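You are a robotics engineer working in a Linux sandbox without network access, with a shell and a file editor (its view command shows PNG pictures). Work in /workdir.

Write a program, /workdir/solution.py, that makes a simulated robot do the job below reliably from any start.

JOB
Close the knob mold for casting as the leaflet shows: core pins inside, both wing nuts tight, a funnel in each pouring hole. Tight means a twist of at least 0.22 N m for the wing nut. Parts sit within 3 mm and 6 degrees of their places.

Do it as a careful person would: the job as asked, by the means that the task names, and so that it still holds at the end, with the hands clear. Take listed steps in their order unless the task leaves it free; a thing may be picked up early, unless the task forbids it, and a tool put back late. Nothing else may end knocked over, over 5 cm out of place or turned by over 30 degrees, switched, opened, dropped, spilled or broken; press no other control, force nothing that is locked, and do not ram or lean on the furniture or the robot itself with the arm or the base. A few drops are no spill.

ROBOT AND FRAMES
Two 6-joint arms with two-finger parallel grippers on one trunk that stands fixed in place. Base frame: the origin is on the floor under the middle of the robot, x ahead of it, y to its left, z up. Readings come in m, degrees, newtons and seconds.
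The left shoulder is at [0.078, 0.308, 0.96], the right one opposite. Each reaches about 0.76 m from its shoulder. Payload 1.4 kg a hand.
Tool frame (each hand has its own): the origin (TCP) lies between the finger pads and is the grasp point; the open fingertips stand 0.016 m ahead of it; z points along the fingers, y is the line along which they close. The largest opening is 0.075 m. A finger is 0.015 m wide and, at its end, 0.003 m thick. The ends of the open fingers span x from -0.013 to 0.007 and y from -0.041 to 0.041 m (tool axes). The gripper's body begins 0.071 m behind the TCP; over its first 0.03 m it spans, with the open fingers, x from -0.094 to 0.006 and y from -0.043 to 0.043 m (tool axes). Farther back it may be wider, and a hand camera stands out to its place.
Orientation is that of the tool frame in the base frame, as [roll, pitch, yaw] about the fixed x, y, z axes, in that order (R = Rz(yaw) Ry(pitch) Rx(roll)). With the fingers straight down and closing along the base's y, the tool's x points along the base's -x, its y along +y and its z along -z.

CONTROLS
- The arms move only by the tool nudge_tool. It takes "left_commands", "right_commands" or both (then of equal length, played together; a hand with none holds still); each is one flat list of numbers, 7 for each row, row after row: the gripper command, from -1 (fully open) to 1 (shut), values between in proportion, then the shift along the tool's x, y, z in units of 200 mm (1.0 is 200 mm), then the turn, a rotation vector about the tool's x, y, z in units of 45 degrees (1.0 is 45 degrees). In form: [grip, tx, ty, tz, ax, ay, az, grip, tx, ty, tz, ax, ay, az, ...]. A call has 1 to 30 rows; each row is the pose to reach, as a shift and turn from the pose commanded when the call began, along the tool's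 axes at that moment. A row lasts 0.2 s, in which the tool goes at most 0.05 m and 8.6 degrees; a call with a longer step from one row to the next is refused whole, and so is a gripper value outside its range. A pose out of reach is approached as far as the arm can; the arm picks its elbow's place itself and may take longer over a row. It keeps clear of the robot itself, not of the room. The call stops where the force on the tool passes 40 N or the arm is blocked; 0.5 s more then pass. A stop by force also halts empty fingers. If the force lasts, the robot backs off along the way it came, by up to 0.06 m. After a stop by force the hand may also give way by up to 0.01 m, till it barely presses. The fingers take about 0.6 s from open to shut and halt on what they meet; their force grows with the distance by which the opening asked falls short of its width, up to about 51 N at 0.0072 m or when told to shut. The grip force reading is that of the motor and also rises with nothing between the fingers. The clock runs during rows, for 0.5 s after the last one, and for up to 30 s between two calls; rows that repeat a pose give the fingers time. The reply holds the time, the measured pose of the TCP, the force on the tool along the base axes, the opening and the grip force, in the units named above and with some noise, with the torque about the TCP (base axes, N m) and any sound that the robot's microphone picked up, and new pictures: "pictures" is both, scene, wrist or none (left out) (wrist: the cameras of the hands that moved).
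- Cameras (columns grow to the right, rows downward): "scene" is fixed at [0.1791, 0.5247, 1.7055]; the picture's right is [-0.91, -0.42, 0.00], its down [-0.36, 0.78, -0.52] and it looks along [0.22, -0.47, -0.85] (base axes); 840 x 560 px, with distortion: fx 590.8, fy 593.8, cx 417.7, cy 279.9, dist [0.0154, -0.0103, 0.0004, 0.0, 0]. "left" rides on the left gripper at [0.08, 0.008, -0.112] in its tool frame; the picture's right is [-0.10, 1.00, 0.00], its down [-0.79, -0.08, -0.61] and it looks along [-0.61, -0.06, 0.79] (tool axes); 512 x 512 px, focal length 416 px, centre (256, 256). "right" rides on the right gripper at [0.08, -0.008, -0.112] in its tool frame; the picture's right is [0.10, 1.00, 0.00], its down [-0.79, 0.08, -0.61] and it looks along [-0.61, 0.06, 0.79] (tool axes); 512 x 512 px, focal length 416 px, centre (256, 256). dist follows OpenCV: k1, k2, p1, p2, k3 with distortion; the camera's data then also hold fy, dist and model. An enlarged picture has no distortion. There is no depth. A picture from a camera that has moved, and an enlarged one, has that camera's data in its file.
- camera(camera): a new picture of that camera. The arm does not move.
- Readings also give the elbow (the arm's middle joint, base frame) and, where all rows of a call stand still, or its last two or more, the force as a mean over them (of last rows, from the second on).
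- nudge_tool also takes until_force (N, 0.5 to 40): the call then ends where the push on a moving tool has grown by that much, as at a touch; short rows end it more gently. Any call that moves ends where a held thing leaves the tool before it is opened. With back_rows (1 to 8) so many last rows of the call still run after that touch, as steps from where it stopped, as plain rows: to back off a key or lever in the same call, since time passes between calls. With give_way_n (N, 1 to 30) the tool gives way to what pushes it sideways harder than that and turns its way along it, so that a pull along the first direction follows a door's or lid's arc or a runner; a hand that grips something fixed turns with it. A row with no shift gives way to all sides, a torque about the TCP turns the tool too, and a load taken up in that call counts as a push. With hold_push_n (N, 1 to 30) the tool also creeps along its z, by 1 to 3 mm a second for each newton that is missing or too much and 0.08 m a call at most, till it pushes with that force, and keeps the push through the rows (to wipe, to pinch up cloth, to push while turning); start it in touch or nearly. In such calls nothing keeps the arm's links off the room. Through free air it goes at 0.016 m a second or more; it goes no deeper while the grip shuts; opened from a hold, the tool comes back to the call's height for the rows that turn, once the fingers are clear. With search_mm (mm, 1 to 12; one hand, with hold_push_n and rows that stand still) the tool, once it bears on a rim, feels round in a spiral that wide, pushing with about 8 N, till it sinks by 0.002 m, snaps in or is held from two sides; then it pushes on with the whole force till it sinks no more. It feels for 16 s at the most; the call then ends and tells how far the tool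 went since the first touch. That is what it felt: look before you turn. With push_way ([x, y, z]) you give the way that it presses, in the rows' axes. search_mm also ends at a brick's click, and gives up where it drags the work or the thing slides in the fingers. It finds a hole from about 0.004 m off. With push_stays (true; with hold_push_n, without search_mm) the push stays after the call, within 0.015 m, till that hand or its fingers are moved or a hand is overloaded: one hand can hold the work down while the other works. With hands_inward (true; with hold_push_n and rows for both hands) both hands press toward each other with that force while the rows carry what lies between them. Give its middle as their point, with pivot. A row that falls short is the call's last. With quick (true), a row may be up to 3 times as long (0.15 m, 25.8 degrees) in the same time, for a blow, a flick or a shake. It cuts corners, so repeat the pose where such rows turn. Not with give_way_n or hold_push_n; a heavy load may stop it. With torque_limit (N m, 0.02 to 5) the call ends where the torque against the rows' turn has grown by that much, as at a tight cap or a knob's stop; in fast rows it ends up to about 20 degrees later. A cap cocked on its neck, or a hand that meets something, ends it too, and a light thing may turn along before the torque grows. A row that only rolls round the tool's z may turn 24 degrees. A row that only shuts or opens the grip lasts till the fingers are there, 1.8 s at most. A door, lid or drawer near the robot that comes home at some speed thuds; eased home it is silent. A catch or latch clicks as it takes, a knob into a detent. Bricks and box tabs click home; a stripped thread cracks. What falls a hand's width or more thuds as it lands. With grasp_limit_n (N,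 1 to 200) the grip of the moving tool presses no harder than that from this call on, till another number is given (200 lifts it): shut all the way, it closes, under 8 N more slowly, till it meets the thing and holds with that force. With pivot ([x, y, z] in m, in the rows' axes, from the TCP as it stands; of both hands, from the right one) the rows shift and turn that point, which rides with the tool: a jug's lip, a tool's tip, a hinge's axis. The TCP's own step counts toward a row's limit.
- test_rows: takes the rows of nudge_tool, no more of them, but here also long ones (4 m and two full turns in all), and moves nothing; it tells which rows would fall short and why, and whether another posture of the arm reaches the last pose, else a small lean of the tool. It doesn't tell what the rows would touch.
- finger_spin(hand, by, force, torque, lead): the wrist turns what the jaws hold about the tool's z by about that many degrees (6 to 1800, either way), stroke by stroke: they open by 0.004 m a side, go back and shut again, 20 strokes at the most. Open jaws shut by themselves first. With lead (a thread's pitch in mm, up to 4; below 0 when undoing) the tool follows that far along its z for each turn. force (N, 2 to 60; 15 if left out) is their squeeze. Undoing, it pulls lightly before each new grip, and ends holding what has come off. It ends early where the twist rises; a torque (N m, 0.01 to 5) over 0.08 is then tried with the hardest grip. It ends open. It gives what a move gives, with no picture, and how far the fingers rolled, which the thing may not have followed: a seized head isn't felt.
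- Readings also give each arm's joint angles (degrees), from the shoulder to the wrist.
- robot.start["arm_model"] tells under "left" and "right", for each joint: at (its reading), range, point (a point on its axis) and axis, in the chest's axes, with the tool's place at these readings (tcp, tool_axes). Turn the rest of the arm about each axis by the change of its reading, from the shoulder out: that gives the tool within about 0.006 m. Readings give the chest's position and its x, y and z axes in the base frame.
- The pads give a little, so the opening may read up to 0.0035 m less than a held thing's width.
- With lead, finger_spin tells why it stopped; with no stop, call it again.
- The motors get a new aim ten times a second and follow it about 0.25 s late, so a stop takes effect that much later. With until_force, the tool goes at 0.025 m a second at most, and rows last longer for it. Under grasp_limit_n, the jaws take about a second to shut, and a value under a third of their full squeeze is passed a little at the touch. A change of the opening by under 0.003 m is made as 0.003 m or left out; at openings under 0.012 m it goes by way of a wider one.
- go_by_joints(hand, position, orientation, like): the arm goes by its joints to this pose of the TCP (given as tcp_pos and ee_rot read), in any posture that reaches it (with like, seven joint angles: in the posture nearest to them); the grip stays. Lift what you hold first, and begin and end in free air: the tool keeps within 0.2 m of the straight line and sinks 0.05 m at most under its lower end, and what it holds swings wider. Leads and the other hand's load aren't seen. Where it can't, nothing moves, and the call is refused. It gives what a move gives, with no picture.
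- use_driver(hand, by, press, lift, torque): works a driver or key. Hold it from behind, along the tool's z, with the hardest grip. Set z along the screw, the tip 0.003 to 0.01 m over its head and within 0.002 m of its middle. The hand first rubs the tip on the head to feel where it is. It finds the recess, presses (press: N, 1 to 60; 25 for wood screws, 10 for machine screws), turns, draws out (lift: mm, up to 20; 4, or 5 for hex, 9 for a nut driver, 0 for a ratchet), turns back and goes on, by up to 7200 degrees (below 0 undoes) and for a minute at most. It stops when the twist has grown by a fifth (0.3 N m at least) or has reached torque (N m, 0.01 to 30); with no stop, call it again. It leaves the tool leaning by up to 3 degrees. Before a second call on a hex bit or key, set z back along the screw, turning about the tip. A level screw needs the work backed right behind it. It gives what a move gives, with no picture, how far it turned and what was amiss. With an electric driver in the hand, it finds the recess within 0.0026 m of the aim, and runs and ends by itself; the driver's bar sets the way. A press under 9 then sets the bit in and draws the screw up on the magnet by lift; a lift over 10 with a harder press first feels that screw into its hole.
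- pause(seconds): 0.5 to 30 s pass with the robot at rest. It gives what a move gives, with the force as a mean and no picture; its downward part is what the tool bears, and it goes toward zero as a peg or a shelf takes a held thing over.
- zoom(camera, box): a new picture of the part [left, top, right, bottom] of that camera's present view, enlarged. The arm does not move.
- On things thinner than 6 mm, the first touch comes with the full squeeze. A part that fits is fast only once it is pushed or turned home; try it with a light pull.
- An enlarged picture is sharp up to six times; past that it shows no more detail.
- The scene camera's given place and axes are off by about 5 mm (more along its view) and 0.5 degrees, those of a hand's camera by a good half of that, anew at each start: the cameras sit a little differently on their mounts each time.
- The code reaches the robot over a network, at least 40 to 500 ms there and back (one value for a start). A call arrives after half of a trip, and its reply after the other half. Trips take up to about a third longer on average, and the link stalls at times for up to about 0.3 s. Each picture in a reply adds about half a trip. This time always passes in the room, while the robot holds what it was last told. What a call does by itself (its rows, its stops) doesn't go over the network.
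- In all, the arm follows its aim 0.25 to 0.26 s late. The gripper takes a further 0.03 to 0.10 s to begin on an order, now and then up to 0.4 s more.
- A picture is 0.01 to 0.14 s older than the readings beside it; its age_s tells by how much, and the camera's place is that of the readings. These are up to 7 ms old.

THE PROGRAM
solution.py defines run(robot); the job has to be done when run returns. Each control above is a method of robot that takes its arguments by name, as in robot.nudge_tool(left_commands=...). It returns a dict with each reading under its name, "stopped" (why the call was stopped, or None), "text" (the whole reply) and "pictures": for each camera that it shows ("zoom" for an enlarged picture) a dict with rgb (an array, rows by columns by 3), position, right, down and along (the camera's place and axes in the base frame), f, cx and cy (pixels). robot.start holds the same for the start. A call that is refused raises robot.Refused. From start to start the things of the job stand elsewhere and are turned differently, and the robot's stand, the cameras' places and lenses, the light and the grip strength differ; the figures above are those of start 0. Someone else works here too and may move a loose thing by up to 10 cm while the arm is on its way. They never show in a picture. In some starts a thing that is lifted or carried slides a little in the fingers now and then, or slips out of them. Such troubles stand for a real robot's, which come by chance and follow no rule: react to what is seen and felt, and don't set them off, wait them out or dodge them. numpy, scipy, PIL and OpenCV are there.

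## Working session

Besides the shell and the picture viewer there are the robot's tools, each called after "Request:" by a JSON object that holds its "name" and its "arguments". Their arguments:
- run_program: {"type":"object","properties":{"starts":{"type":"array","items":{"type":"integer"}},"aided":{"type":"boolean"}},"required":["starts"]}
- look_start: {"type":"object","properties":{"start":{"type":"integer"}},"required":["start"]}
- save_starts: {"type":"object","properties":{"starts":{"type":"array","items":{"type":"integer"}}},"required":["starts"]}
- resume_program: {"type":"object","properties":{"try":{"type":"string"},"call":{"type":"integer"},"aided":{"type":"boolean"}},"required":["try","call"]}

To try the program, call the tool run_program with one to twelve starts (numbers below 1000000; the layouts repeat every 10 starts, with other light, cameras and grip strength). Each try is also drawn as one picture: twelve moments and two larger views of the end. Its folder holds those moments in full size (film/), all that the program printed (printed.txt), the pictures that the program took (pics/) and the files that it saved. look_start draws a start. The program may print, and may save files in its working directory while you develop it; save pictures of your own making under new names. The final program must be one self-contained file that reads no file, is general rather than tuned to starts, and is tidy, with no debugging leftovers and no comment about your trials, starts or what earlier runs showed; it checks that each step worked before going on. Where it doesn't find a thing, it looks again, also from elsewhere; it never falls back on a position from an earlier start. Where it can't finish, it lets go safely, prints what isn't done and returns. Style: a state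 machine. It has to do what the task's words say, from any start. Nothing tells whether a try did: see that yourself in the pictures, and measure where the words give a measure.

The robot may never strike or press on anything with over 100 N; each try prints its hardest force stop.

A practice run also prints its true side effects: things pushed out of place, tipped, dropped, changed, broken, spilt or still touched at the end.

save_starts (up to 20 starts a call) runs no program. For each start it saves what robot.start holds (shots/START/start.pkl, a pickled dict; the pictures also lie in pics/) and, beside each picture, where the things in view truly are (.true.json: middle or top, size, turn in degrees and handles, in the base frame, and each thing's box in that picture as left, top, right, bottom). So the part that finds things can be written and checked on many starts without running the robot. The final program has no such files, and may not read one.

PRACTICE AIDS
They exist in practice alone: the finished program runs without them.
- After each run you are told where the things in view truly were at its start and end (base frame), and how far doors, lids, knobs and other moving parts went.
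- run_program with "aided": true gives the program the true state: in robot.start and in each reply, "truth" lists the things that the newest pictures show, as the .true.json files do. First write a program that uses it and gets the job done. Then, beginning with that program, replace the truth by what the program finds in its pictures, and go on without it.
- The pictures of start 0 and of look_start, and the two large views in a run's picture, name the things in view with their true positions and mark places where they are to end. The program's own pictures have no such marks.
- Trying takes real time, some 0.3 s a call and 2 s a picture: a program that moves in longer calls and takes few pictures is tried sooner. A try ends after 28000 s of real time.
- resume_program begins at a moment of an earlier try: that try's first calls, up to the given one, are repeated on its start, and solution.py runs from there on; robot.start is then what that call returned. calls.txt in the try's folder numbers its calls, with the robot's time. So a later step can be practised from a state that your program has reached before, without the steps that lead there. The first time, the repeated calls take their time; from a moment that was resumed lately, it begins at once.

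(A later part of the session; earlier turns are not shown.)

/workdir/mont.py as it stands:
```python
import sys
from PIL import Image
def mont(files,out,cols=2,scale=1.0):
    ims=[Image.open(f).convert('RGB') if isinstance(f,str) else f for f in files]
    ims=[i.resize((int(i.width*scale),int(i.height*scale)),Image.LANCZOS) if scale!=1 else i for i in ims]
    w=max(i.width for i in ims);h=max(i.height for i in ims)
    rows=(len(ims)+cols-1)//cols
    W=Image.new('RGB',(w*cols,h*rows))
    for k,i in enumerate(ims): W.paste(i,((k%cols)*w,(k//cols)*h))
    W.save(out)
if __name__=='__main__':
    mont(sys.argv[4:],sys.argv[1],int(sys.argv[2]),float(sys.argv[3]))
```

Request:
{"name": "run_program", "arguments": {"starts": [6], "aided": true}}

```text
start 6: the program ran to its end; ended at 114 s after 84 calls; force stops 0; side effects: km base is still touched; picture: runs/003_start6/film.png
truly, at the start (base frame, m): pink mold half middle [0.458, 0.388, 0.765], turned 126.0 degrees; teal mold half middle [0.573, 0.245, 0.765], turned 73.0 degrees; clamp plate middle [0.535, -0.005, 0.766], turned -90.0 degrees; core pin middle [0.53, 0.483, 0.766], turned 121.0 degrees; small funnel middle [0.444, -0.063, 0.773], turned 97.0 degrees; core pin middle [0.454, 0.501, 0.766], turned 146.0 degrees; small funnel middle [0.41, -0.135, 0.773], turned -102.0 degrees; wing nut middle [0.329, 0.154, 0.759], turned -79.0 degrees; wing nut middle [0.267, 0.209, 0.75], turned 25.0 degrees; clamp base middle [0.425, 0.185, 0.795], turned -90.0 degrees; mold project board middle [0.435, 0.185, 0.755], turned -90.0 degrees
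truly, at the end (base frame, m): pink mold half middle [0.458, 0.388, 0.765], turned 126.0 degrees; teal mold half middle [0.573, 0.245, 0.765], turned 73.0 degrees; clamp plate middle [0.535, -0.005, 0.766], turned -90.0 degrees; core pin middle [0.53, 0.483, 0.766], turned 121.0 degrees; small funnel middle [0.444, -0.063, 0.773], turned 97.0 degrees; core pin middle [0.454, 0.501, 0.766], turned 146.0 degrees; small funnel middle [0.41, -0.135, 0.773], turned -102.0 degrees; wing nut middle [0.328, 0.157, 0.759], turned -79.0 degrees; wing nut middle [0.267, 0.209, 0.75], turned 25.0 degrees; clamp base middle [0.407, 0.121, 0.795], turned -77.0 degrees; mold project board middle [0.435, 0.185, 0.755], turned -90.0 degrees; mold leaflet middle [0.773, 0.159, 0.873], turned -85.0 degrees; green t-shirt middle [0.615, -0.324, 0.775], its own corners (two of the hem, then the upper outer ends) [[0.572, -0.324, 0.745], [0.615, -0.34, 0.745], [0.664, -0.404, 0.745], [0.604, -0.218, 0.747]], the middle of its top edge [0.666, -0.299, 0.745], 20% lying open; shirt basket middle [0.62, -0.32, 0.765], turned -90.0 degrees
-0.1] [-1.2, 1.6, -0.4] None
ax1 1 58.3 [-1.7  2.3 -1.4] [ 0.3  0.2 -0.1] [-1.4, -0.4, -1.7] None
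ax1 1 59.5 [-1.6  1.2 -1.4] [ 0.3  0.2 -0.1] [0.3, 0.9, 0.1] None
ax1 1 60.6 [-1.1  1.3 -1.5] [ 0.3  0.1 -0. ] [-0.7, 0.1, 0.4] None
ax1 1 61.8 [-1.3  0.9 -1.6] [0.3 0.1 0.1] [-0.2, -0.1, 0.4] None
ax2 1 62.8 [-1.3  0.8 -2.5] [0.3 0.1 0.1] [-0.7, 0.9, -1.4] None
ax2 1 64.0 [-1.3  0.6 -2.8] [0.3 0.2 0.1] [1.0, -1.0, -0.7] None
ax2 1 65.1 [-1.4  0.5 -3.4] [0.3 0.2 0.1] [-1.9, 0.8, -1.4] None
ax2 1 66.2 [-1.   0.9 -3.9] [0.3 0.2 0.1] [-0.8, 0.0, -0.6] None
ax2 1 67.5 [-1.9  0.7 -4.5] [0.4 0.3 0.1] [-1.0, 0.3, -1.5] None
ax2 1 68.8 [-1.5  0.6 -4.4] [0.4 0.3 0.1] [-2.0, 0.3, -1.5] None
ax2 1 69.9 [-0.6  0.5 -3.4] [0.3 0.2 0.1] [-1.8, 0.7, -1.1] None
ax2 1 71.0 [-1.5  0.8 -3.7] [0.4 0.3 0.1] [-1.0, 0.3, -2.1] None
ax2 -1 72.1 [-1.3  0.7 -2.7] [0.3 0.2 0.1] [0.9, 0.4, -0.5] None
ax2 -1 73.2 [-1.2  0.7 -1.9] [0.3 0.2 0.1] [0.6, -1.0, -1.0] None
ax2 -1 74.3 [-1.   0.9 -0.9] [0.3 0.2 0.1] [0.2, -1.1, 0.1] None
ax2 -1 75.5 [-1.  -0.2  0. ] [ 0.3  0.1 -0. ] [3.7, -1.4, 1.7] None
ax2 -1 76.6 [-0.1  0.1  0.5] [0.3 0.  0.1] [1.9, -1.2, 1.2] None
ax2 -1 78.0 [0.1 0.3 1.5] [0.3 0.  0.1] [2.1, -0.6, 0.5] None
ax2 -1 79.1 [-0.6  0.5  0.4] [0.3 0.  0.1] [1.8, -1.0, 1.1] None
ax2 -1 80.2 [-0.6  0.6  1. ] [0.3 0.  0.1] [1.8, -0.7, 0.8] None
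ax2 -1 81.3 [-0.5 -0.6  2. ] [ 0.2 -0.  -0. ] [4.7, -0.8, 1.3] None
ax2 -1 82.5 [0.1 0.  1.5] [ 0.2 -0.1  0.1] [1.1, 0.0, 0.1] None
ax2 -1 83.6 [-0.3 -0.1  1.6] [ 0.2 -0.1  0.1] [1.8, -0.4, 0.8] None
ax2 -1 84.8 [-0.2  0.3  1.6] [ 0.2 -0.1  0.1] [1.5, -0.2, 0.7] None
ax2 1 85.9 [-0.3  0.3  0.6] [ 0.2 -0.1  0.1] [1.3, -1.2, 1.7] None
ax2 1 87.0 [-0.3  0.5 -0.4] [ 0.2 -0.1  0.1] [0.0, -0.4, 0.4] None
ax2 1 88.2 [-0.3  0.5 -1.4] [ 0.2 -0.1  0.1] [0.7, 0.8, 0.0] None
ax2 1 89.3 [-0.7  0.5 -2.3] [0.3 0.  0.1] [-1.4, 0.3, -0.3] None
B0 90.8 [ 14.8  -0.7 -12.1] [  0.48 -10.9   -0.07] [-3.4, 0.1, -1.8] None
B1 92.9 [27.4 -1.8 -4.9] [-0.29 -9.6   0.07] [4.6, -1.3, 0.6] None
B2 95.6 [29.1  2.  -6.4] [-0.2  -9.54  0.6 ] [2.7, -0.7, -0.7] None
B3 98.5 [29.6  0.8 -6.1] [ 0.23 -9.5   0.38] [3.1, -1.4, 0.3] None
B4 100.4 [27.3 -1.1 -5.4] [ 0.7  -9.73 -0.05] [4.2, -1.0, 0.6] None
B5 104.3 [24.8  0.9 -5. ] [  0.06 -10.1   -0.24] [-0.5, 0.6, -0.7] None
B6 107.2 [27.1 -0.3 -0.2] [  0.21 -10.8   -0.51] [-4.3, 0.4, -0.2] None
B7 109.9 [32.4 -2.2  8.1] [  0.42 -10.8    0.24] [0.2, 0.2, -0.5] None
B8 113.0 [ 38.3  17.2 -11.7] [ 3.77 -9.51  0.02] [-0.2, 3.1, 0.8] None
```

```bash
cd /workdir; R=runs/003_start6; head -c 5200 $R/printed.txt | cut -c1-400; ls $R/pics | tr '\n' ' '
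```

```text
/workdir/runs/003_start6 True ['Refused', 'start']
 2.6 [ 4.4  0.1 -2.3] [-0.8 -0.1  0.1] [2.7, 1.4, 1.0] None
A 4.5 [-3.2  2.3  0.8] [ 0.4  0.1 -0.1] [-3.5, 1.8, -1.8] None
clock: 4.5
left_tcp_pos: [0.3968, 0.1923, 0.9208]
left_ee_rot: [179.6, -0.1, 179.9]
left_ft_force: [-3.5, 1.8, -1.8]
left_wrist_torque: [0.04, 0.02, 0.0]
left_opening: 0.075
left_finger_force: 0.1
left_joint angles: [15.9, 28.5, 0.0, 82.3, 69.3, 90.3, 15.9]
left_elbow: [0.2002, 0.26, 1.192]
right_tcp_pos: [0.2742, -0.2999, 0.9977]
right_ee_rot: [-179.2, 0.1, -180.0]
right_ft_force: [1.7, 0.2, 0.4]
right_wrist_torque: [-0.02, -0.02, -0.06]
right_opening: 0.075
right_finger_force: 0.1
right_joint angles: [0.5, -3.0, 0.0, 103.5, 79.5, 90.8, 0.5]
right_elbow: [0.0661, -0.3, 1.2242]
left joints allow a turn about the tool's z of: [140.0, -100.0]
chest position: [0.0001, -0.0, 0.9602]
chest axes: [[1.0, 0.0, 0.0], [0.0, 1.0, 0.0], [0.0, 0.0, 1.0]]
dict_keys(['stopped', 'text', 'clock', 'left_tcp_pos', 'left_ee_rot', 'left_ft_force', 'left_wrist_torque', 'left_opening', 'left_finger_force', 'left_joint angles', 'left_elbow', 'right_tcp_pos', 'right_ee_rot', 'right_ft_force', 'right_wrist_torque', 'right_opening', 'right_finger_force', 'right_joint angles', 'right_elbow', "left joints allow a turn about the tool's z of", 'chest position', 'ch
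hold 6.6 [-3.1  2.3  0.8] [ 0.4  0.1 -0.1] [-3.1, 0.5, -1.1] None
ax0 1 7.9 [-3.   2.1  0.4] [ 0.3 -0.  -0.1] [-3.3, 1.1, -1.8] None
ax0 1 9.0 [-2.3  1.9  1.1] [ 0.3 -0.2 -0.1] [-3.4, 0.7, -0.1] None
ax0 1 10.3 [-1.7  1.   1.6] [ 0.2 -0.4 -0.1] [-5.1, 1.9, -0.2] None
ax0 1 11.4 [-1.2  0.9  1. ] [ 0.2 -0.5 -0.1] [-2.5, 1.1, -1.0] None
ax0 1 12.5 [-0.9  0.8  1.7] [ 0.2 -0.6  0. ] [-3.0, 1.0, -1.0] None
ax0 1 13.6 [-0.4  0.4  2.1] [ 0.1 -0.6  0. ] [-3.4, 0.8, -0.6] None
ax0 1 14.7 [-1.2  0.4  2. ] [ 0.1 -0.7  0. ] [-3.8, 1.1, -0.8] None
ax0 1 15.8 [-1.4 -0.3  1.6] [ 0.1 -0.6 -0.1] [-5.0, 1.3, -1.0] None
ax0 -1 17.0 [-0.3  0.1  1.7] [ 0.1 -0.7  0. ] [-1.9, 0.4, -0.1] None
ax0 -1 18.1 [0.6 0.6 1.7] [ 0.1 -0.7  0. ] [-0.2, 0.7, 0.0] None
ax0 -1 19.2 [1.6 0.7 1.7] [ 0.1 -0.7  0.1] [0.8, -0.4, 1.6] None
ax0 -1 20.4 [1.7 0.6 0.8] [ 0.2 -0.4  0. ] [1.6, -0.9, 0.1] None
ax0 -1 21.6 [1.6 0.4 0.5] [ 0.2 -0.3  0. ] [1.5, -0.7, -0.9] None
ax0 -1 22.8 [ 1.1  0.6 -1. ] [ 0.3 -0.  -0.1] [3.1, -1.4, 1.6] None
ax0 -1 24.0 [ 1.1  1.3 -1.7] [ 0.4  0.2 -0. ] [2.5, -0.2, 0.8] None
ax0 -1 25.2 [ 0.5  1.7 -2.8] [ 0.5  0.5 -0. ] [2.8, -0.9, 0.2] None
ax0 -1 26.3 [ 0.1  1.8 -3.5] [ 0.5  0.7 -0.1] [3.6, -0.9, 0.1] None
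ax0 -1 27.4 [-0.4  2.1 -3.1] [ 0.5  0.6 -0.1] [3.3, -1.1, 0.1] None
ax0 -1 28.5 [-0.2  2.  -3.5] [ 0.5  0.6 -0.1] [3.6, -0.6, 0.4] None
ax0 -1 29.6 [ 0.9  2.1 -3.7] [ 0.5  0.6 -0.1] [3.1, -0.2, 1.5] None
ax0 1 30.7 [-0.1  2.1 -3.7] [ 0.5  0.6 -0.1] [3.5, -0.8, -0.1] None
ax0 1 31.8 [-1.2  2.  -3.7] [ 0.5  0.7 -0.1] [0.6, 0.3, 0.0] None
ax0 1 32.9 [-2.   2.1 -3.7] [ 0.5  0.6 -0.1] [0.0, 0.0, -0.7] None
ax0 1 34.0 [-2.8  2.1 -3.2] [ 0.5  0.6 -0.1] [-1.6, 0.7, -1.4] None
ax1 1 35.3 [-2.3  1.5 -2.7] [ 0.5  0.5 -0. ] [-0.8, 0.4, 0.3] None
ax1 1 36.5 [-2.3  0.5 -2.7] [ 0.4  0.5 -0. ] [-0.9, 0.5, -1.8] None
ax1 1 37.6 [-1.8  0.6 -3. ] [0.4 0.5 0.2] [-1.1, 0.1, -1.0] None
ax1 1 38.7 [-1.8 -0.5 -2.9] [0.4 0.5 0.2] [-1.3, 0.2, -1.3] None
ax1 1 39.9 [-1.7 -1.3 -2.9] [0.4 0.5 0.1] [0.9, -0.8, 0.1] None
ax1 1 41.0 [-1.6 -1.5 -2.9] [0.4 0.4 0.1] [2.0, -1.5, -0.5] None
ax1 1 42.3 [-1.4 -2.  -2.8] [0.4 0.4 0.1] [1.4, -0.1, -0.9] None
ax1 1 43.5 [-1.1 -1.4 -2.8] [0.4 0.4 0.1] [2.1, -0.8, 0.5] None
ax1 -1 44.7 [-1.1 -0.4 -2.8] [0.4 0.4 0.1] [0.8, -0.6, -0.2] None
ax1 -1 45.8 [-1.2  0.4 -2.8] [0.4 0.5 0.1] [0.6, -0.3, -1.1] None
ax1 -1 46.9 [-1.1  1.5 -2.8] [0.4 0.4 0.1] [0.6, -0.8, -0.2] None
ax1 -1 47.9 [-1.1  1.8 -2.7] [ 0.4  0.4 -0. ] [0.8, -0.6, -0.1] None
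ax1 -1 49.0 [-1.3  2.1 -2.5] [ 0.4  0.4 -0.1] [-0.5, -0.9, -0.2] None
ax1 -1 50.2 [-1.4  2.7 -2.4] [ 0.4  0.4 -0.1] [-1.1, 0.2, -1.2] None
ax1 -1 51.5 [-1.3  3.4 -2.7] [ 0.4  0.4 -0.1] [-0.4, 0.6, -0.7] None
ax1 -1 52.6 [-1.4  4.3 -2.5] [ 0.4  0.4 -0.1] [-0.7, 0.5, -1.7] None
ax1 -1 53.7 [-1.8  4.  -2.4] [ 0.4  0.4 -0.1] [-0.6, 1.0, -0.1] None
ax1 -1 55.0 [-2.   3.5 -2.3] [ 0.4  0.4 -0.1] [-0.5, 0.3, -0.6] None
ax1 -1 56.1 [-2.   3.9 -1.9] [ 0.4  0.3 -0.1] [1.4, 0.4, -0.6] None
ax1 -1 57.2 [-1.7  3.1 -1.5] [ 0.3  0.2 -0.1] [-1.2, 1.6, -0.4] None
ax1 1 58.3 [-1.7  2.3 -1.4] [ 0.3  0.2 -0.1] [-1.4, -0.4, -1.7] None
ax1 1 59.5 [-1.6  1.2 -1.4] [ 0.3  0.2 -0.1] [0.3, 0.9, 0.1] None
ax1 1 60.6 [-1.1  1.3 -1.5] [ 0.3  0.1 -0. ] [-0.7, 0.1, 0.4] None
ax1 1 61.8 [-1.3  0.9 -1.6] [0.3 0.1 0.1] [-0.2, -0.1, 0.4] None
ax2 1 62.8 [-1.3  0.8 -2.5] [0.3 0.1 0.1] [-0.7, 0.9, -1.4] None
ax2 1 64.0 [-1.3  0.6 -2.8] [0.3 0.2 0.1] [1.0, -1.0, -0.7] None
ax2 1 65.1 [-1.4  0.5 -3.4] [0.3 0.2 0.1] [-1.9, 0.8, -1.4] None
ax2 1 66.2 [-1.   0.9 -3.9] [0.3 0.2 0.1] [-0.8, 0.0, -0.6] None
ax2 1 67.5 [-1.9  0.7 -4.5] [0.4 0.3 0.1] [-1.0, 0.3, -1.5] None
ax2 1 68.8 [-1.5  0.6 -4.4] [0.4 0.3 0.1] [-2.0, 0.3, -1.5] None
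ax2 1 69.9 [-0.6  0.5 -3.4] [0.3 0.2 0.1] [-1.8, 0.7, -1.1] None
ax2 1 71.0 [-1.5  0.8 -3.7] [0.4 0.3 0.1] [-1.0, 0.3, -2.1] None
ax2 -1 72.1 [-1.3  0.7 -2.7] 
000_left.json 000_left.png 000_right.json 000_right.png 000_scene.json 000_scene.png 002_left.json 002_left.png 002_scene.json 002_scene.png 090_left.json 090_left.png 090_scene.json 090_scene.png 091_left.json 091_left.png 091_scene.json 091_scene.png 092_left.json 092_left.png 092_scene.json 092_scene.png 093_left.json 093_left.png 093_scene.json 093_scene.png 094_left.json 094_left.png 094_scene.json 094_scene.png 095_left.json 095_left.png 095_scene.json 095_scene.png 096_left.json 096_left.png 096_scene.json 096_scene.png 097_left.json 097_left.png 097_scene.json 097_scene.png 098_left.json 098_left.png 098_scene.json 098_scene.png 
```

```bash
cd /workdir; R=runs/003_start6; python3 mont.py v/a.png 4 0.85 $R/pics/{002,090,091,092,093,094,095,097}_left.png; python3 mont.py v/b.png 2 1 $R/pics/{091,093,094,095}_scene.png
```

```text
(no output)
```

View /workdir/v/a.png

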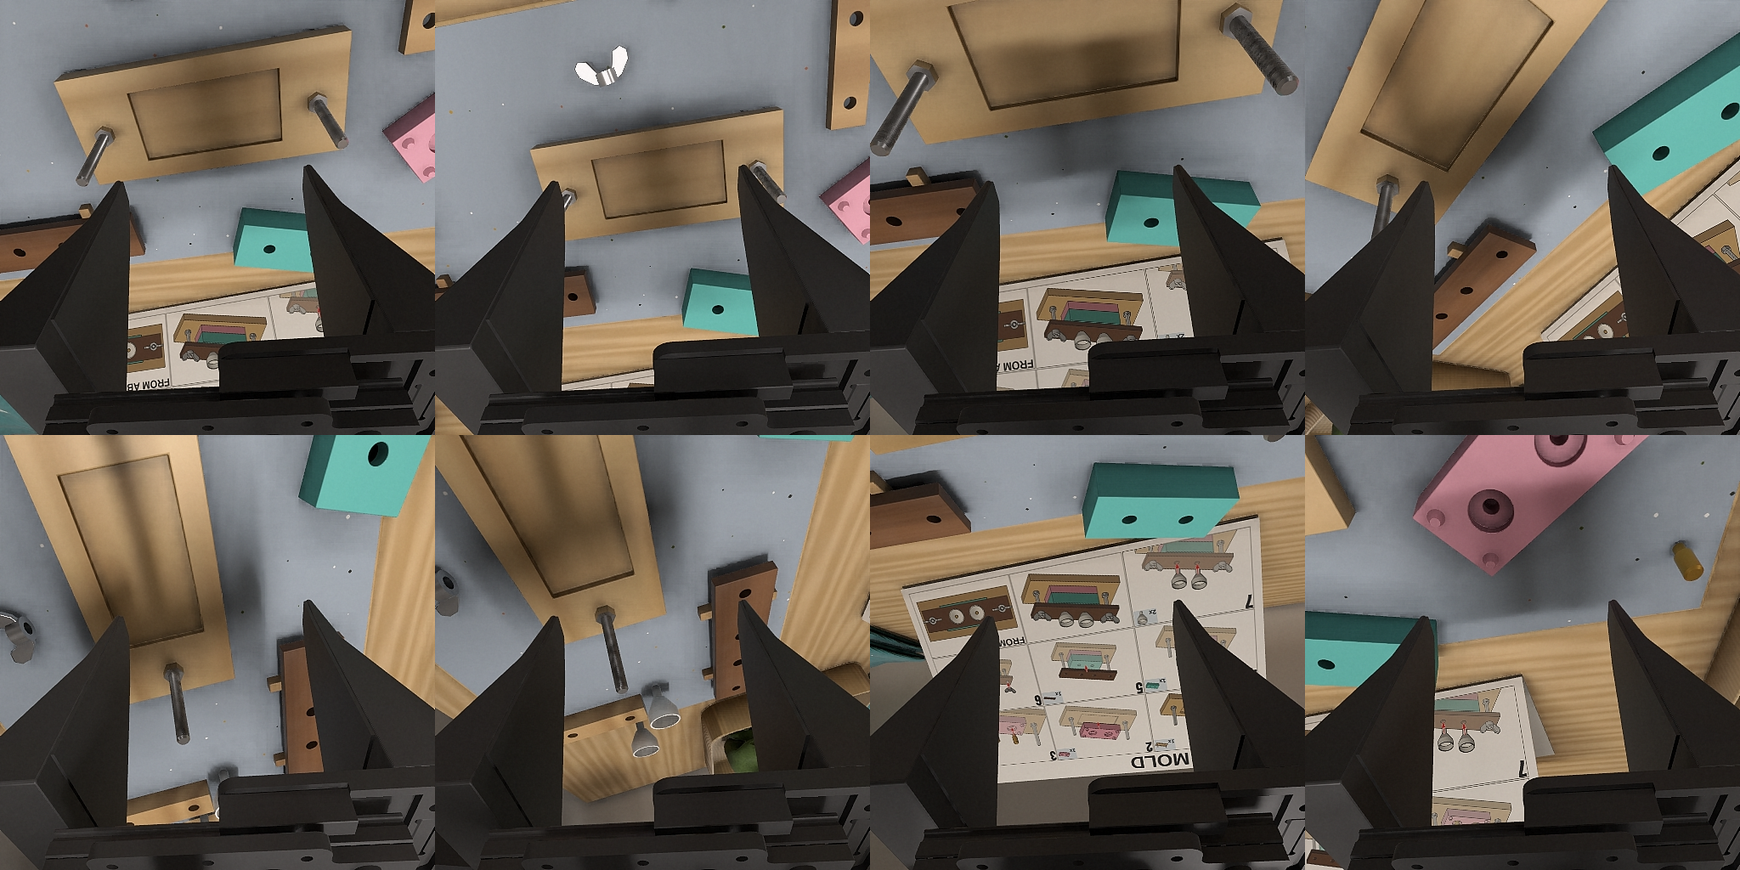

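View /workdir/v/b.png

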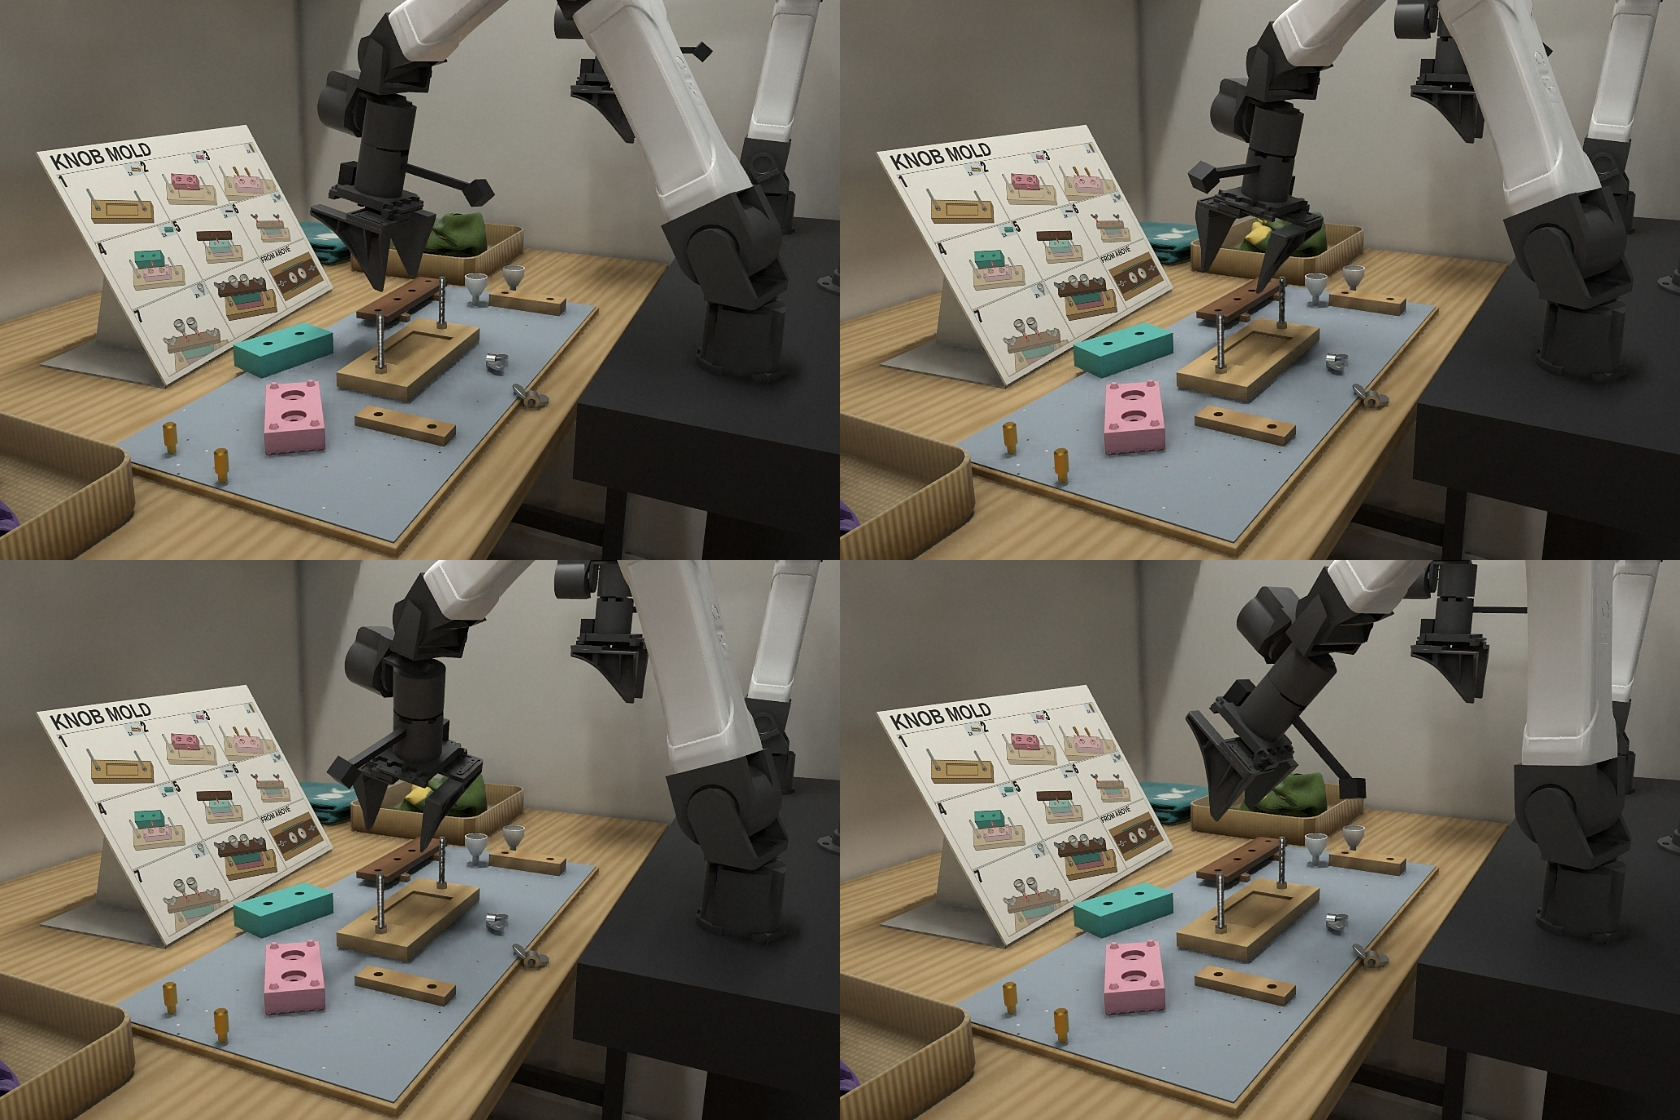

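```bash
cd /workdir; cat > solution.py <<'EOF'
import numpy as np, pickle
def run(robot):
    st=robot.start
    r=robot.nudge_tool(left_commands=sum([[-1,0.02*i,0.13*i,0,0,0,0] for i in range(1,11)],[]) if st['left_tcp_pos'][1]<0.3 else [-1,0,0,0,0,0,0]*10,right_commands=sum([[-1,0.02*i,-0.1*i,0,0,0,0] for i in range(1,11)],[]),pictures='scene')
    out=[]
    for t in r['truth']:
        if 'box' not in t or t['name'] in ('mold project board','mold leaflet') or 'shirt' in t['name']: continue
        sc=r['pictures']['scene']
        c=np.array(t['centre'])-sc['position']
        z=c@sc['along']; u=sc['f']*(c@sc['right'])/z+sc['cx']; v=sc['fy']*(c@sc['down'])/z+sc['cy']
        s=max(46,0.5*max(t['size'])*sc['f']/z)
        try:
            q=robot.zoom(camera='scene',box=[int(u-s*1.4),int(v-s),int(u+s*1.4),int(v+s)])
        except robot.Refused as e:
            print(e); continue
        out.append((t,q['pictures']['zoom']))
    pickle.dump((out,r['pictures']['scene'],r['truth']),open('z.pkl','wb'))
    print(r['truth'][0])
EOF
```

```text
(no output)
```

Request:
{"name": "run_program", "arguments": {"starts": [3,7], "aided": true}}

```text
start 3: the program ran to its end; ended at 3 s after 1 calls; force stops 0; side effects: none; picture: runs/004_start3/film.png
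truly, at the start (base frame, m): pink mold half middle [0.308, 0.387, 0.765], turned -128.0 degrees; teal mold half middle [0.496, 0.318, 0.765], turned 50.0 degrees; clamp plate middle [0.535, -0.105, 0.766], turned -90.0 degrees; core pin middle [0.315, 0.077, 0.766], turned -64.0 degrees; small funnel middle [0.472, -0.176, 0.773], turned 168.0 degrees; core pin middle [0.309, 0.018, 0.766], turned 14.0 degrees; small funnel middle [0.332, -0.265, 0.752], turned -27.0 degrees; wing nut middle [0.323, 0.154, 0.759], turned -154.0 degrees; wing nut middle [0.61, 0.069, 0.751], turned -59.0 degrees; clamp base middle [0.425, 0.085, 0.795], turned -90.0 degrees; mold project board middle [0.435, 0.085, 0.755], turned -90.0 degrees
truly, at the end (base frame, m): pink mold half middle [0.308, 0.387, 0.765], turned -128.0 degrees; teal mold half middle [0.496, 0.318, 0.765], turned 50.0 degrees; clamp plate middle [0.535, -0.105, 0.766], turned -90.0 degrees; core pin middle [0.315, 0.077, 0.766], turned -64.0 degrees; small funnel middle [0.472, -0.176, 0.773], turned 168.0 degrees; core pin middle [0.309, 0.018, 0.766], turned 14.0 degrees; small funnel middle [0.332, -0.265, 0.752], turned -27.0 degrees; wing nut middle [0.323, 0.154, 0.759], turned -154.0 degrees; wing nut middle [0.61, 0.069, 0.751], turned -59.0 degrees; clamp base middle [0.425, 0.085, 0.795], turned -90.0 degrees; mold project board middle [0.435, 0.085, 0.755], turned -90.0 degrees; green t-shirt middle [0.615, -0.424, 0.775], its own corners (two of the hem, then the upper outer ends) [[0.572, -0.424, 0.745], [0.615, -0.44, 0.745], [0.664, -0.504, 0.745], [0.604, -0.318, 0.747]], the middle of its top edge [0.665, -0.399, 0.745], 20% lying open; shirt basket middle [0.62, -0.42, 0.765], turned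 -90.0 degrees
{'name': 'pink mold half', 'centre': [0.308, 0.387, 0.765], 'size': [0.11, 0.056, 0.029], 'yaw': -128.0, 'tilt': 0, 'foot_top_z': [0.751, 0.78]}

start 7: the program ran to its end; ended at 3 s after 1 calls; force stops 0; side effects: none; picture: runs/004_start7/film.png
truly, at the start (base frame, m): pink mold half middle [0.245, 0.315, 0.765], turned 51.0 degrees; teal mold half middle [0.507, 0.372, 0.765], turned -13.0 degrees; clamp plate middle [0.485, -0.105, 0.766], turned -90.0 degrees; core pin middle [0.417, 0.311, 0.766], turned -25.0 degrees; small funnel middle [0.387, -0.221, 0.773], turned -106.0 degrees; core pin middle [0.242, 0.13, 0.766], turned -57.0 degrees; small funnel middle [0.216, 0.028, 0.762], turned 160.0 degrees; wing nut middle [0.304, -0.131, 0.759], turned -162.0 degrees; wing nut middle [0.271, 0.084, 0.759], turned -11.0 degrees; clamp base middle [0.375, 0.085, 0.795], turned -90.0 degrees; mold project board middle [0.385, 0.085, 0.755], turned -90.0 degrees; mold leaflet middle [0.691, -0.016, 0.873], turned -82.0 degrees
truly, at the end (base frame, m): pink mold half middle [0.245, 0.315, 0.765], turned 51.0 degrees; teal mold half middle [0.507, 0.372, 0.765], turned -13.0 degrees; clamp plate middle [0.485, -0.105, 0.766], turned -90.0 degrees; core pin middle [0.417, 0.311, 0.766], turned -25.0 degrees; small funnel middle [0.387, -0.221, 0.773], turned -106.0 degrees; core pin middle [0.242, 0.13, 0.766], turned -57.0 degrees; small funnel middle [0.216, 0.028, 0.762], turned 160.0 degrees; wing nut middle [0.304, -0.131, 0.759], turned -162.0 degrees; wing nut middle [0.271, 0.084, 0.759], turned -11.0 degrees; green t-shirt middle [0.565, -0.424, 0.775], its own corners (two of the hem, then the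 upper outer ends) [[0.522, -0.424, 0.745], [0.565, -0.44, 0.745], [0.614, -0.504, 0.745], [0.554, -0.318, 0.747]], the middle of its top edge [0.615, -0.399, 0.745], 20% lying open; shirt basket middle [0.57, -0.42, 0.765], turned -90.0 degrees; clamp base middle [0.375, 0.085, 0.795], turned -90.0 degrees; mold project board middle [0.385, 0.085, 0.755], turned -90.0 degrees; purple t-shirt middle [0.575, 0.594, 0.775], its own corners (two of the hem, then the upper outer ends) [[0.618, 0.594, 0.745], [0.575, 0.61, 0.745], [0.526, 0.674, 0.745], [0.586, 0.488, 0.747]], the middle of its top edge [0.525, 0.569, 0.745], 20% lying open; shirt basket middle [0.57, 0.59, 0.765], turned -90.0 degrees
{'name': 'pink mold half', 'centre': [0.245, 0.315, 0.765], 'size': [0.11, 0.056, 0.029], 'yaw': 51.0, 'tilt': 0, 'foot_top_z': [0.751, 0.78]}
```

```bash
cd /workdir; sed -i "s/if 'box' not in t or t\['name'\]/if t['name']/" solution.py
```

```text
(no output)
```

Request:
{"name": "run_program", "arguments": {"starts": [3,7], "aided": true}}

```text
start 3: the program ran to its end; ended at 4 s after 11 calls; force stops 0; side effects: none; picture: runs/005_start3/film.png
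truly, at the start (base frame, m): pink mold half middle [0.308, 0.387, 0.765], turned -128.0 degrees; teal mold half middle [0.496, 0.318, 0.765], turned 50.0 degrees; clamp plate middle [0.535, -0.105, 0.766], turned -90.0 degrees; core pin middle [0.315, 0.077, 0.766], turned -64.0 degrees; small funnel middle [0.472, -0.176, 0.773], turned 168.0 degrees; core pin middle [0.309, 0.018, 0.766], turned 14.0 degrees; small funnel middle [0.332, -0.265, 0.752], turned -27.0 degrees; wing nut middle [0.323, 0.154, 0.759], turned -154.0 degrees; wing nut middle [0.61, 0.069, 0.751], turned -59.0 degrees; clamp base middle [0.425, 0.085, 0.795], turned -90.0 degrees; mold project board middle [0.435, 0.085, 0.755], turned -90.0 degrees
truly, at the end (base frame, m): pink mold half middle [0.308, 0.387, 0.765], turned -128.0 degrees; teal mold half middle [0.496, 0.318, 0.765], turned 50.0 degrees; clamp plate middle [0.535, -0.105, 0.766], turned -90.0 degrees; core pin middle [0.315, 0.077, 0.766], turned -64.0 degrees; small funnel middle [0.472, -0.176, 0.773], turned 168.0 degrees; core pin middle [0.309, 0.018, 0.766], turned 14.0 degrees; small funnel middle [0.332, -0.265, 0.752], turned -27.0 degrees; wing nut middle [0.323, 0.154, 0.759], turned -154.0 degrees; wing nut middle [0.61, 0.069, 0.751], turned -59.0 degrees; clamp base middle [0.425, 0.085, 0.795], turned -90.0 degrees; mold project board middle [0.435, 0.085, 0.755], turned -90.0 degrees; green t-shirt middle [0.615, -0.424, 0.775], its own corners (two of the hem, then the upper outer ends) [[0.572, -0.424, 0.745], [0.615, -0.44, 0.745], [0.664, -0.504, 0.745], [0.604, -0.318, 0.747]], the middle of its top edge [0.665, -0.399, 0.745], 20% lying open; shirt basket middle [0.62, -0.42, 0.765], turned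 -90.0 degrees
{'name': 'pink mold half', 'centre': [0.308, 0.387, 0.765], 'size': [0.11, 0.056, 0.029], 'yaw': -128.0, 'tilt': 0, 'foot_top_z': [0.751, 0.78]}

start 7: the program ran to its end; ended at 11 s after 11 calls; force stops 0; side effects: none; picture: runs/005_start7/film.png
truly, at the start (base frame, m): pink mold half middle [0.245, 0.315, 0.765], turned 51.0 degrees; teal mold half middle [0.507, 0.372, 0.765], turned -13.0 degrees; clamp plate middle [0.485, -0.105, 0.766], turned -90.0 degrees; core pin middle [0.417, 0.311, 0.766], turned -25.0 degrees; small funnel middle [0.387, -0.221, 0.773], turned -106.0 degrees; core pin middle [0.242, 0.13, 0.766], turned -57.0 degrees; small funnel middle [0.216, 0.028, 0.762], turned 160.0 degrees; wing nut middle [0.304, -0.131, 0.759], turned -162.0 degrees; wing nut middle [0.271, 0.084, 0.759], turned -11.0 degrees; clamp base middle [0.375, 0.085, 0.795], turned -90.0 degrees; mold project board middle [0.385, 0.085, 0.755], turned -90.0 degrees; mold leaflet middle [0.691, -0.016, 0.873], turned -82.0 degrees
truly, at the end (base frame, m): pink mold half middle [0.245, 0.315, 0.765], turned 51.0 degrees; teal mold half middle [0.507, 0.372, 0.765], turned -13.0 degrees; clamp plate middle [0.485, -0.105, 0.766], turned -90.0 degrees; core pin middle [0.417, 0.311, 0.766], turned -25.0 degrees; small funnel middle [0.387, -0.221, 0.773], turned -106.0 degrees; core pin middle [0.242, 0.13, 0.766], turned -57.0 degrees; small funnel middle [0.216, 0.028, 0.762], turned 160.0 degrees; wing nut middle [0.304, -0.131, 0.759], turned -162.0 degrees; wing nut middle [0.271, 0.084, 0.759], turned -11.0 degrees; green t-shirt middle [0.565, -0.424, 0.775], its own corners (two of the hem, then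 the upper outer ends) [[0.522, -0.424, 0.745], [0.565, -0.44, 0.745], [0.614, -0.504, 0.745], [0.554, -0.318, 0.747]], the middle of its top edge [0.615, -0.399, 0.745], 20% lying open; shirt basket middle [0.57, -0.42, 0.765], turned -90.0 degrees; clamp base middle [0.375, 0.085, 0.795], turned -90.0 degrees; mold project board middle [0.385, 0.085, 0.755], turned -90.0 degrees; purple t-shirt middle [0.575, 0.594, 0.775], its own corners (two of the hem, then the upper outer ends) [[0.618, 0.594, 0.745], [0.575, 0.61, 0.745], [0.526, 0.674, 0.745], [0.586, 0.488, 0.747]], the middle of its top edge [0.525, 0.569, 0.745], 20% lying open; shirt basket middle [0.57, 0.59, 0.765], turned -90.0 degrees
{'name': 'pink mold half', 'centre': [0.245, 0.315, 0.765], 'size': [0.11, 0.056, 0.029], 'yaw': 51.0, 'tilt': 0, 'foot_top_z': [0.751, 0.78]}
```

```bash
cd /workdir; python3 -c "
import pickle,glob
from PIL import Image
from mont import mont
for s in (3,7):
    out,sc,tr=pickle.load(open(f'runs/005_start{s}/z.pkl','rb'))
    print([t['name'] for t,p in out])
    mont([Image.fromarray(p['rgb']) for t,p in out if t['name'] not in ('core pin',)],f'v/z{s}.png',3,0.7)
"
```

```text
['pink mold half', 'teal mold half', 'clamp plate', 'core pin', 'small funnel', 'core pin', 'small funnel', 'wing nut', 'wing nut', 'clamp base']
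['pink mold half', 'teal mold half', 'clamp plate', 'core pin', 'small funnel', 'core pin', 'small funnel', 'wing nut', 'wing nut', 'clamp base']
```

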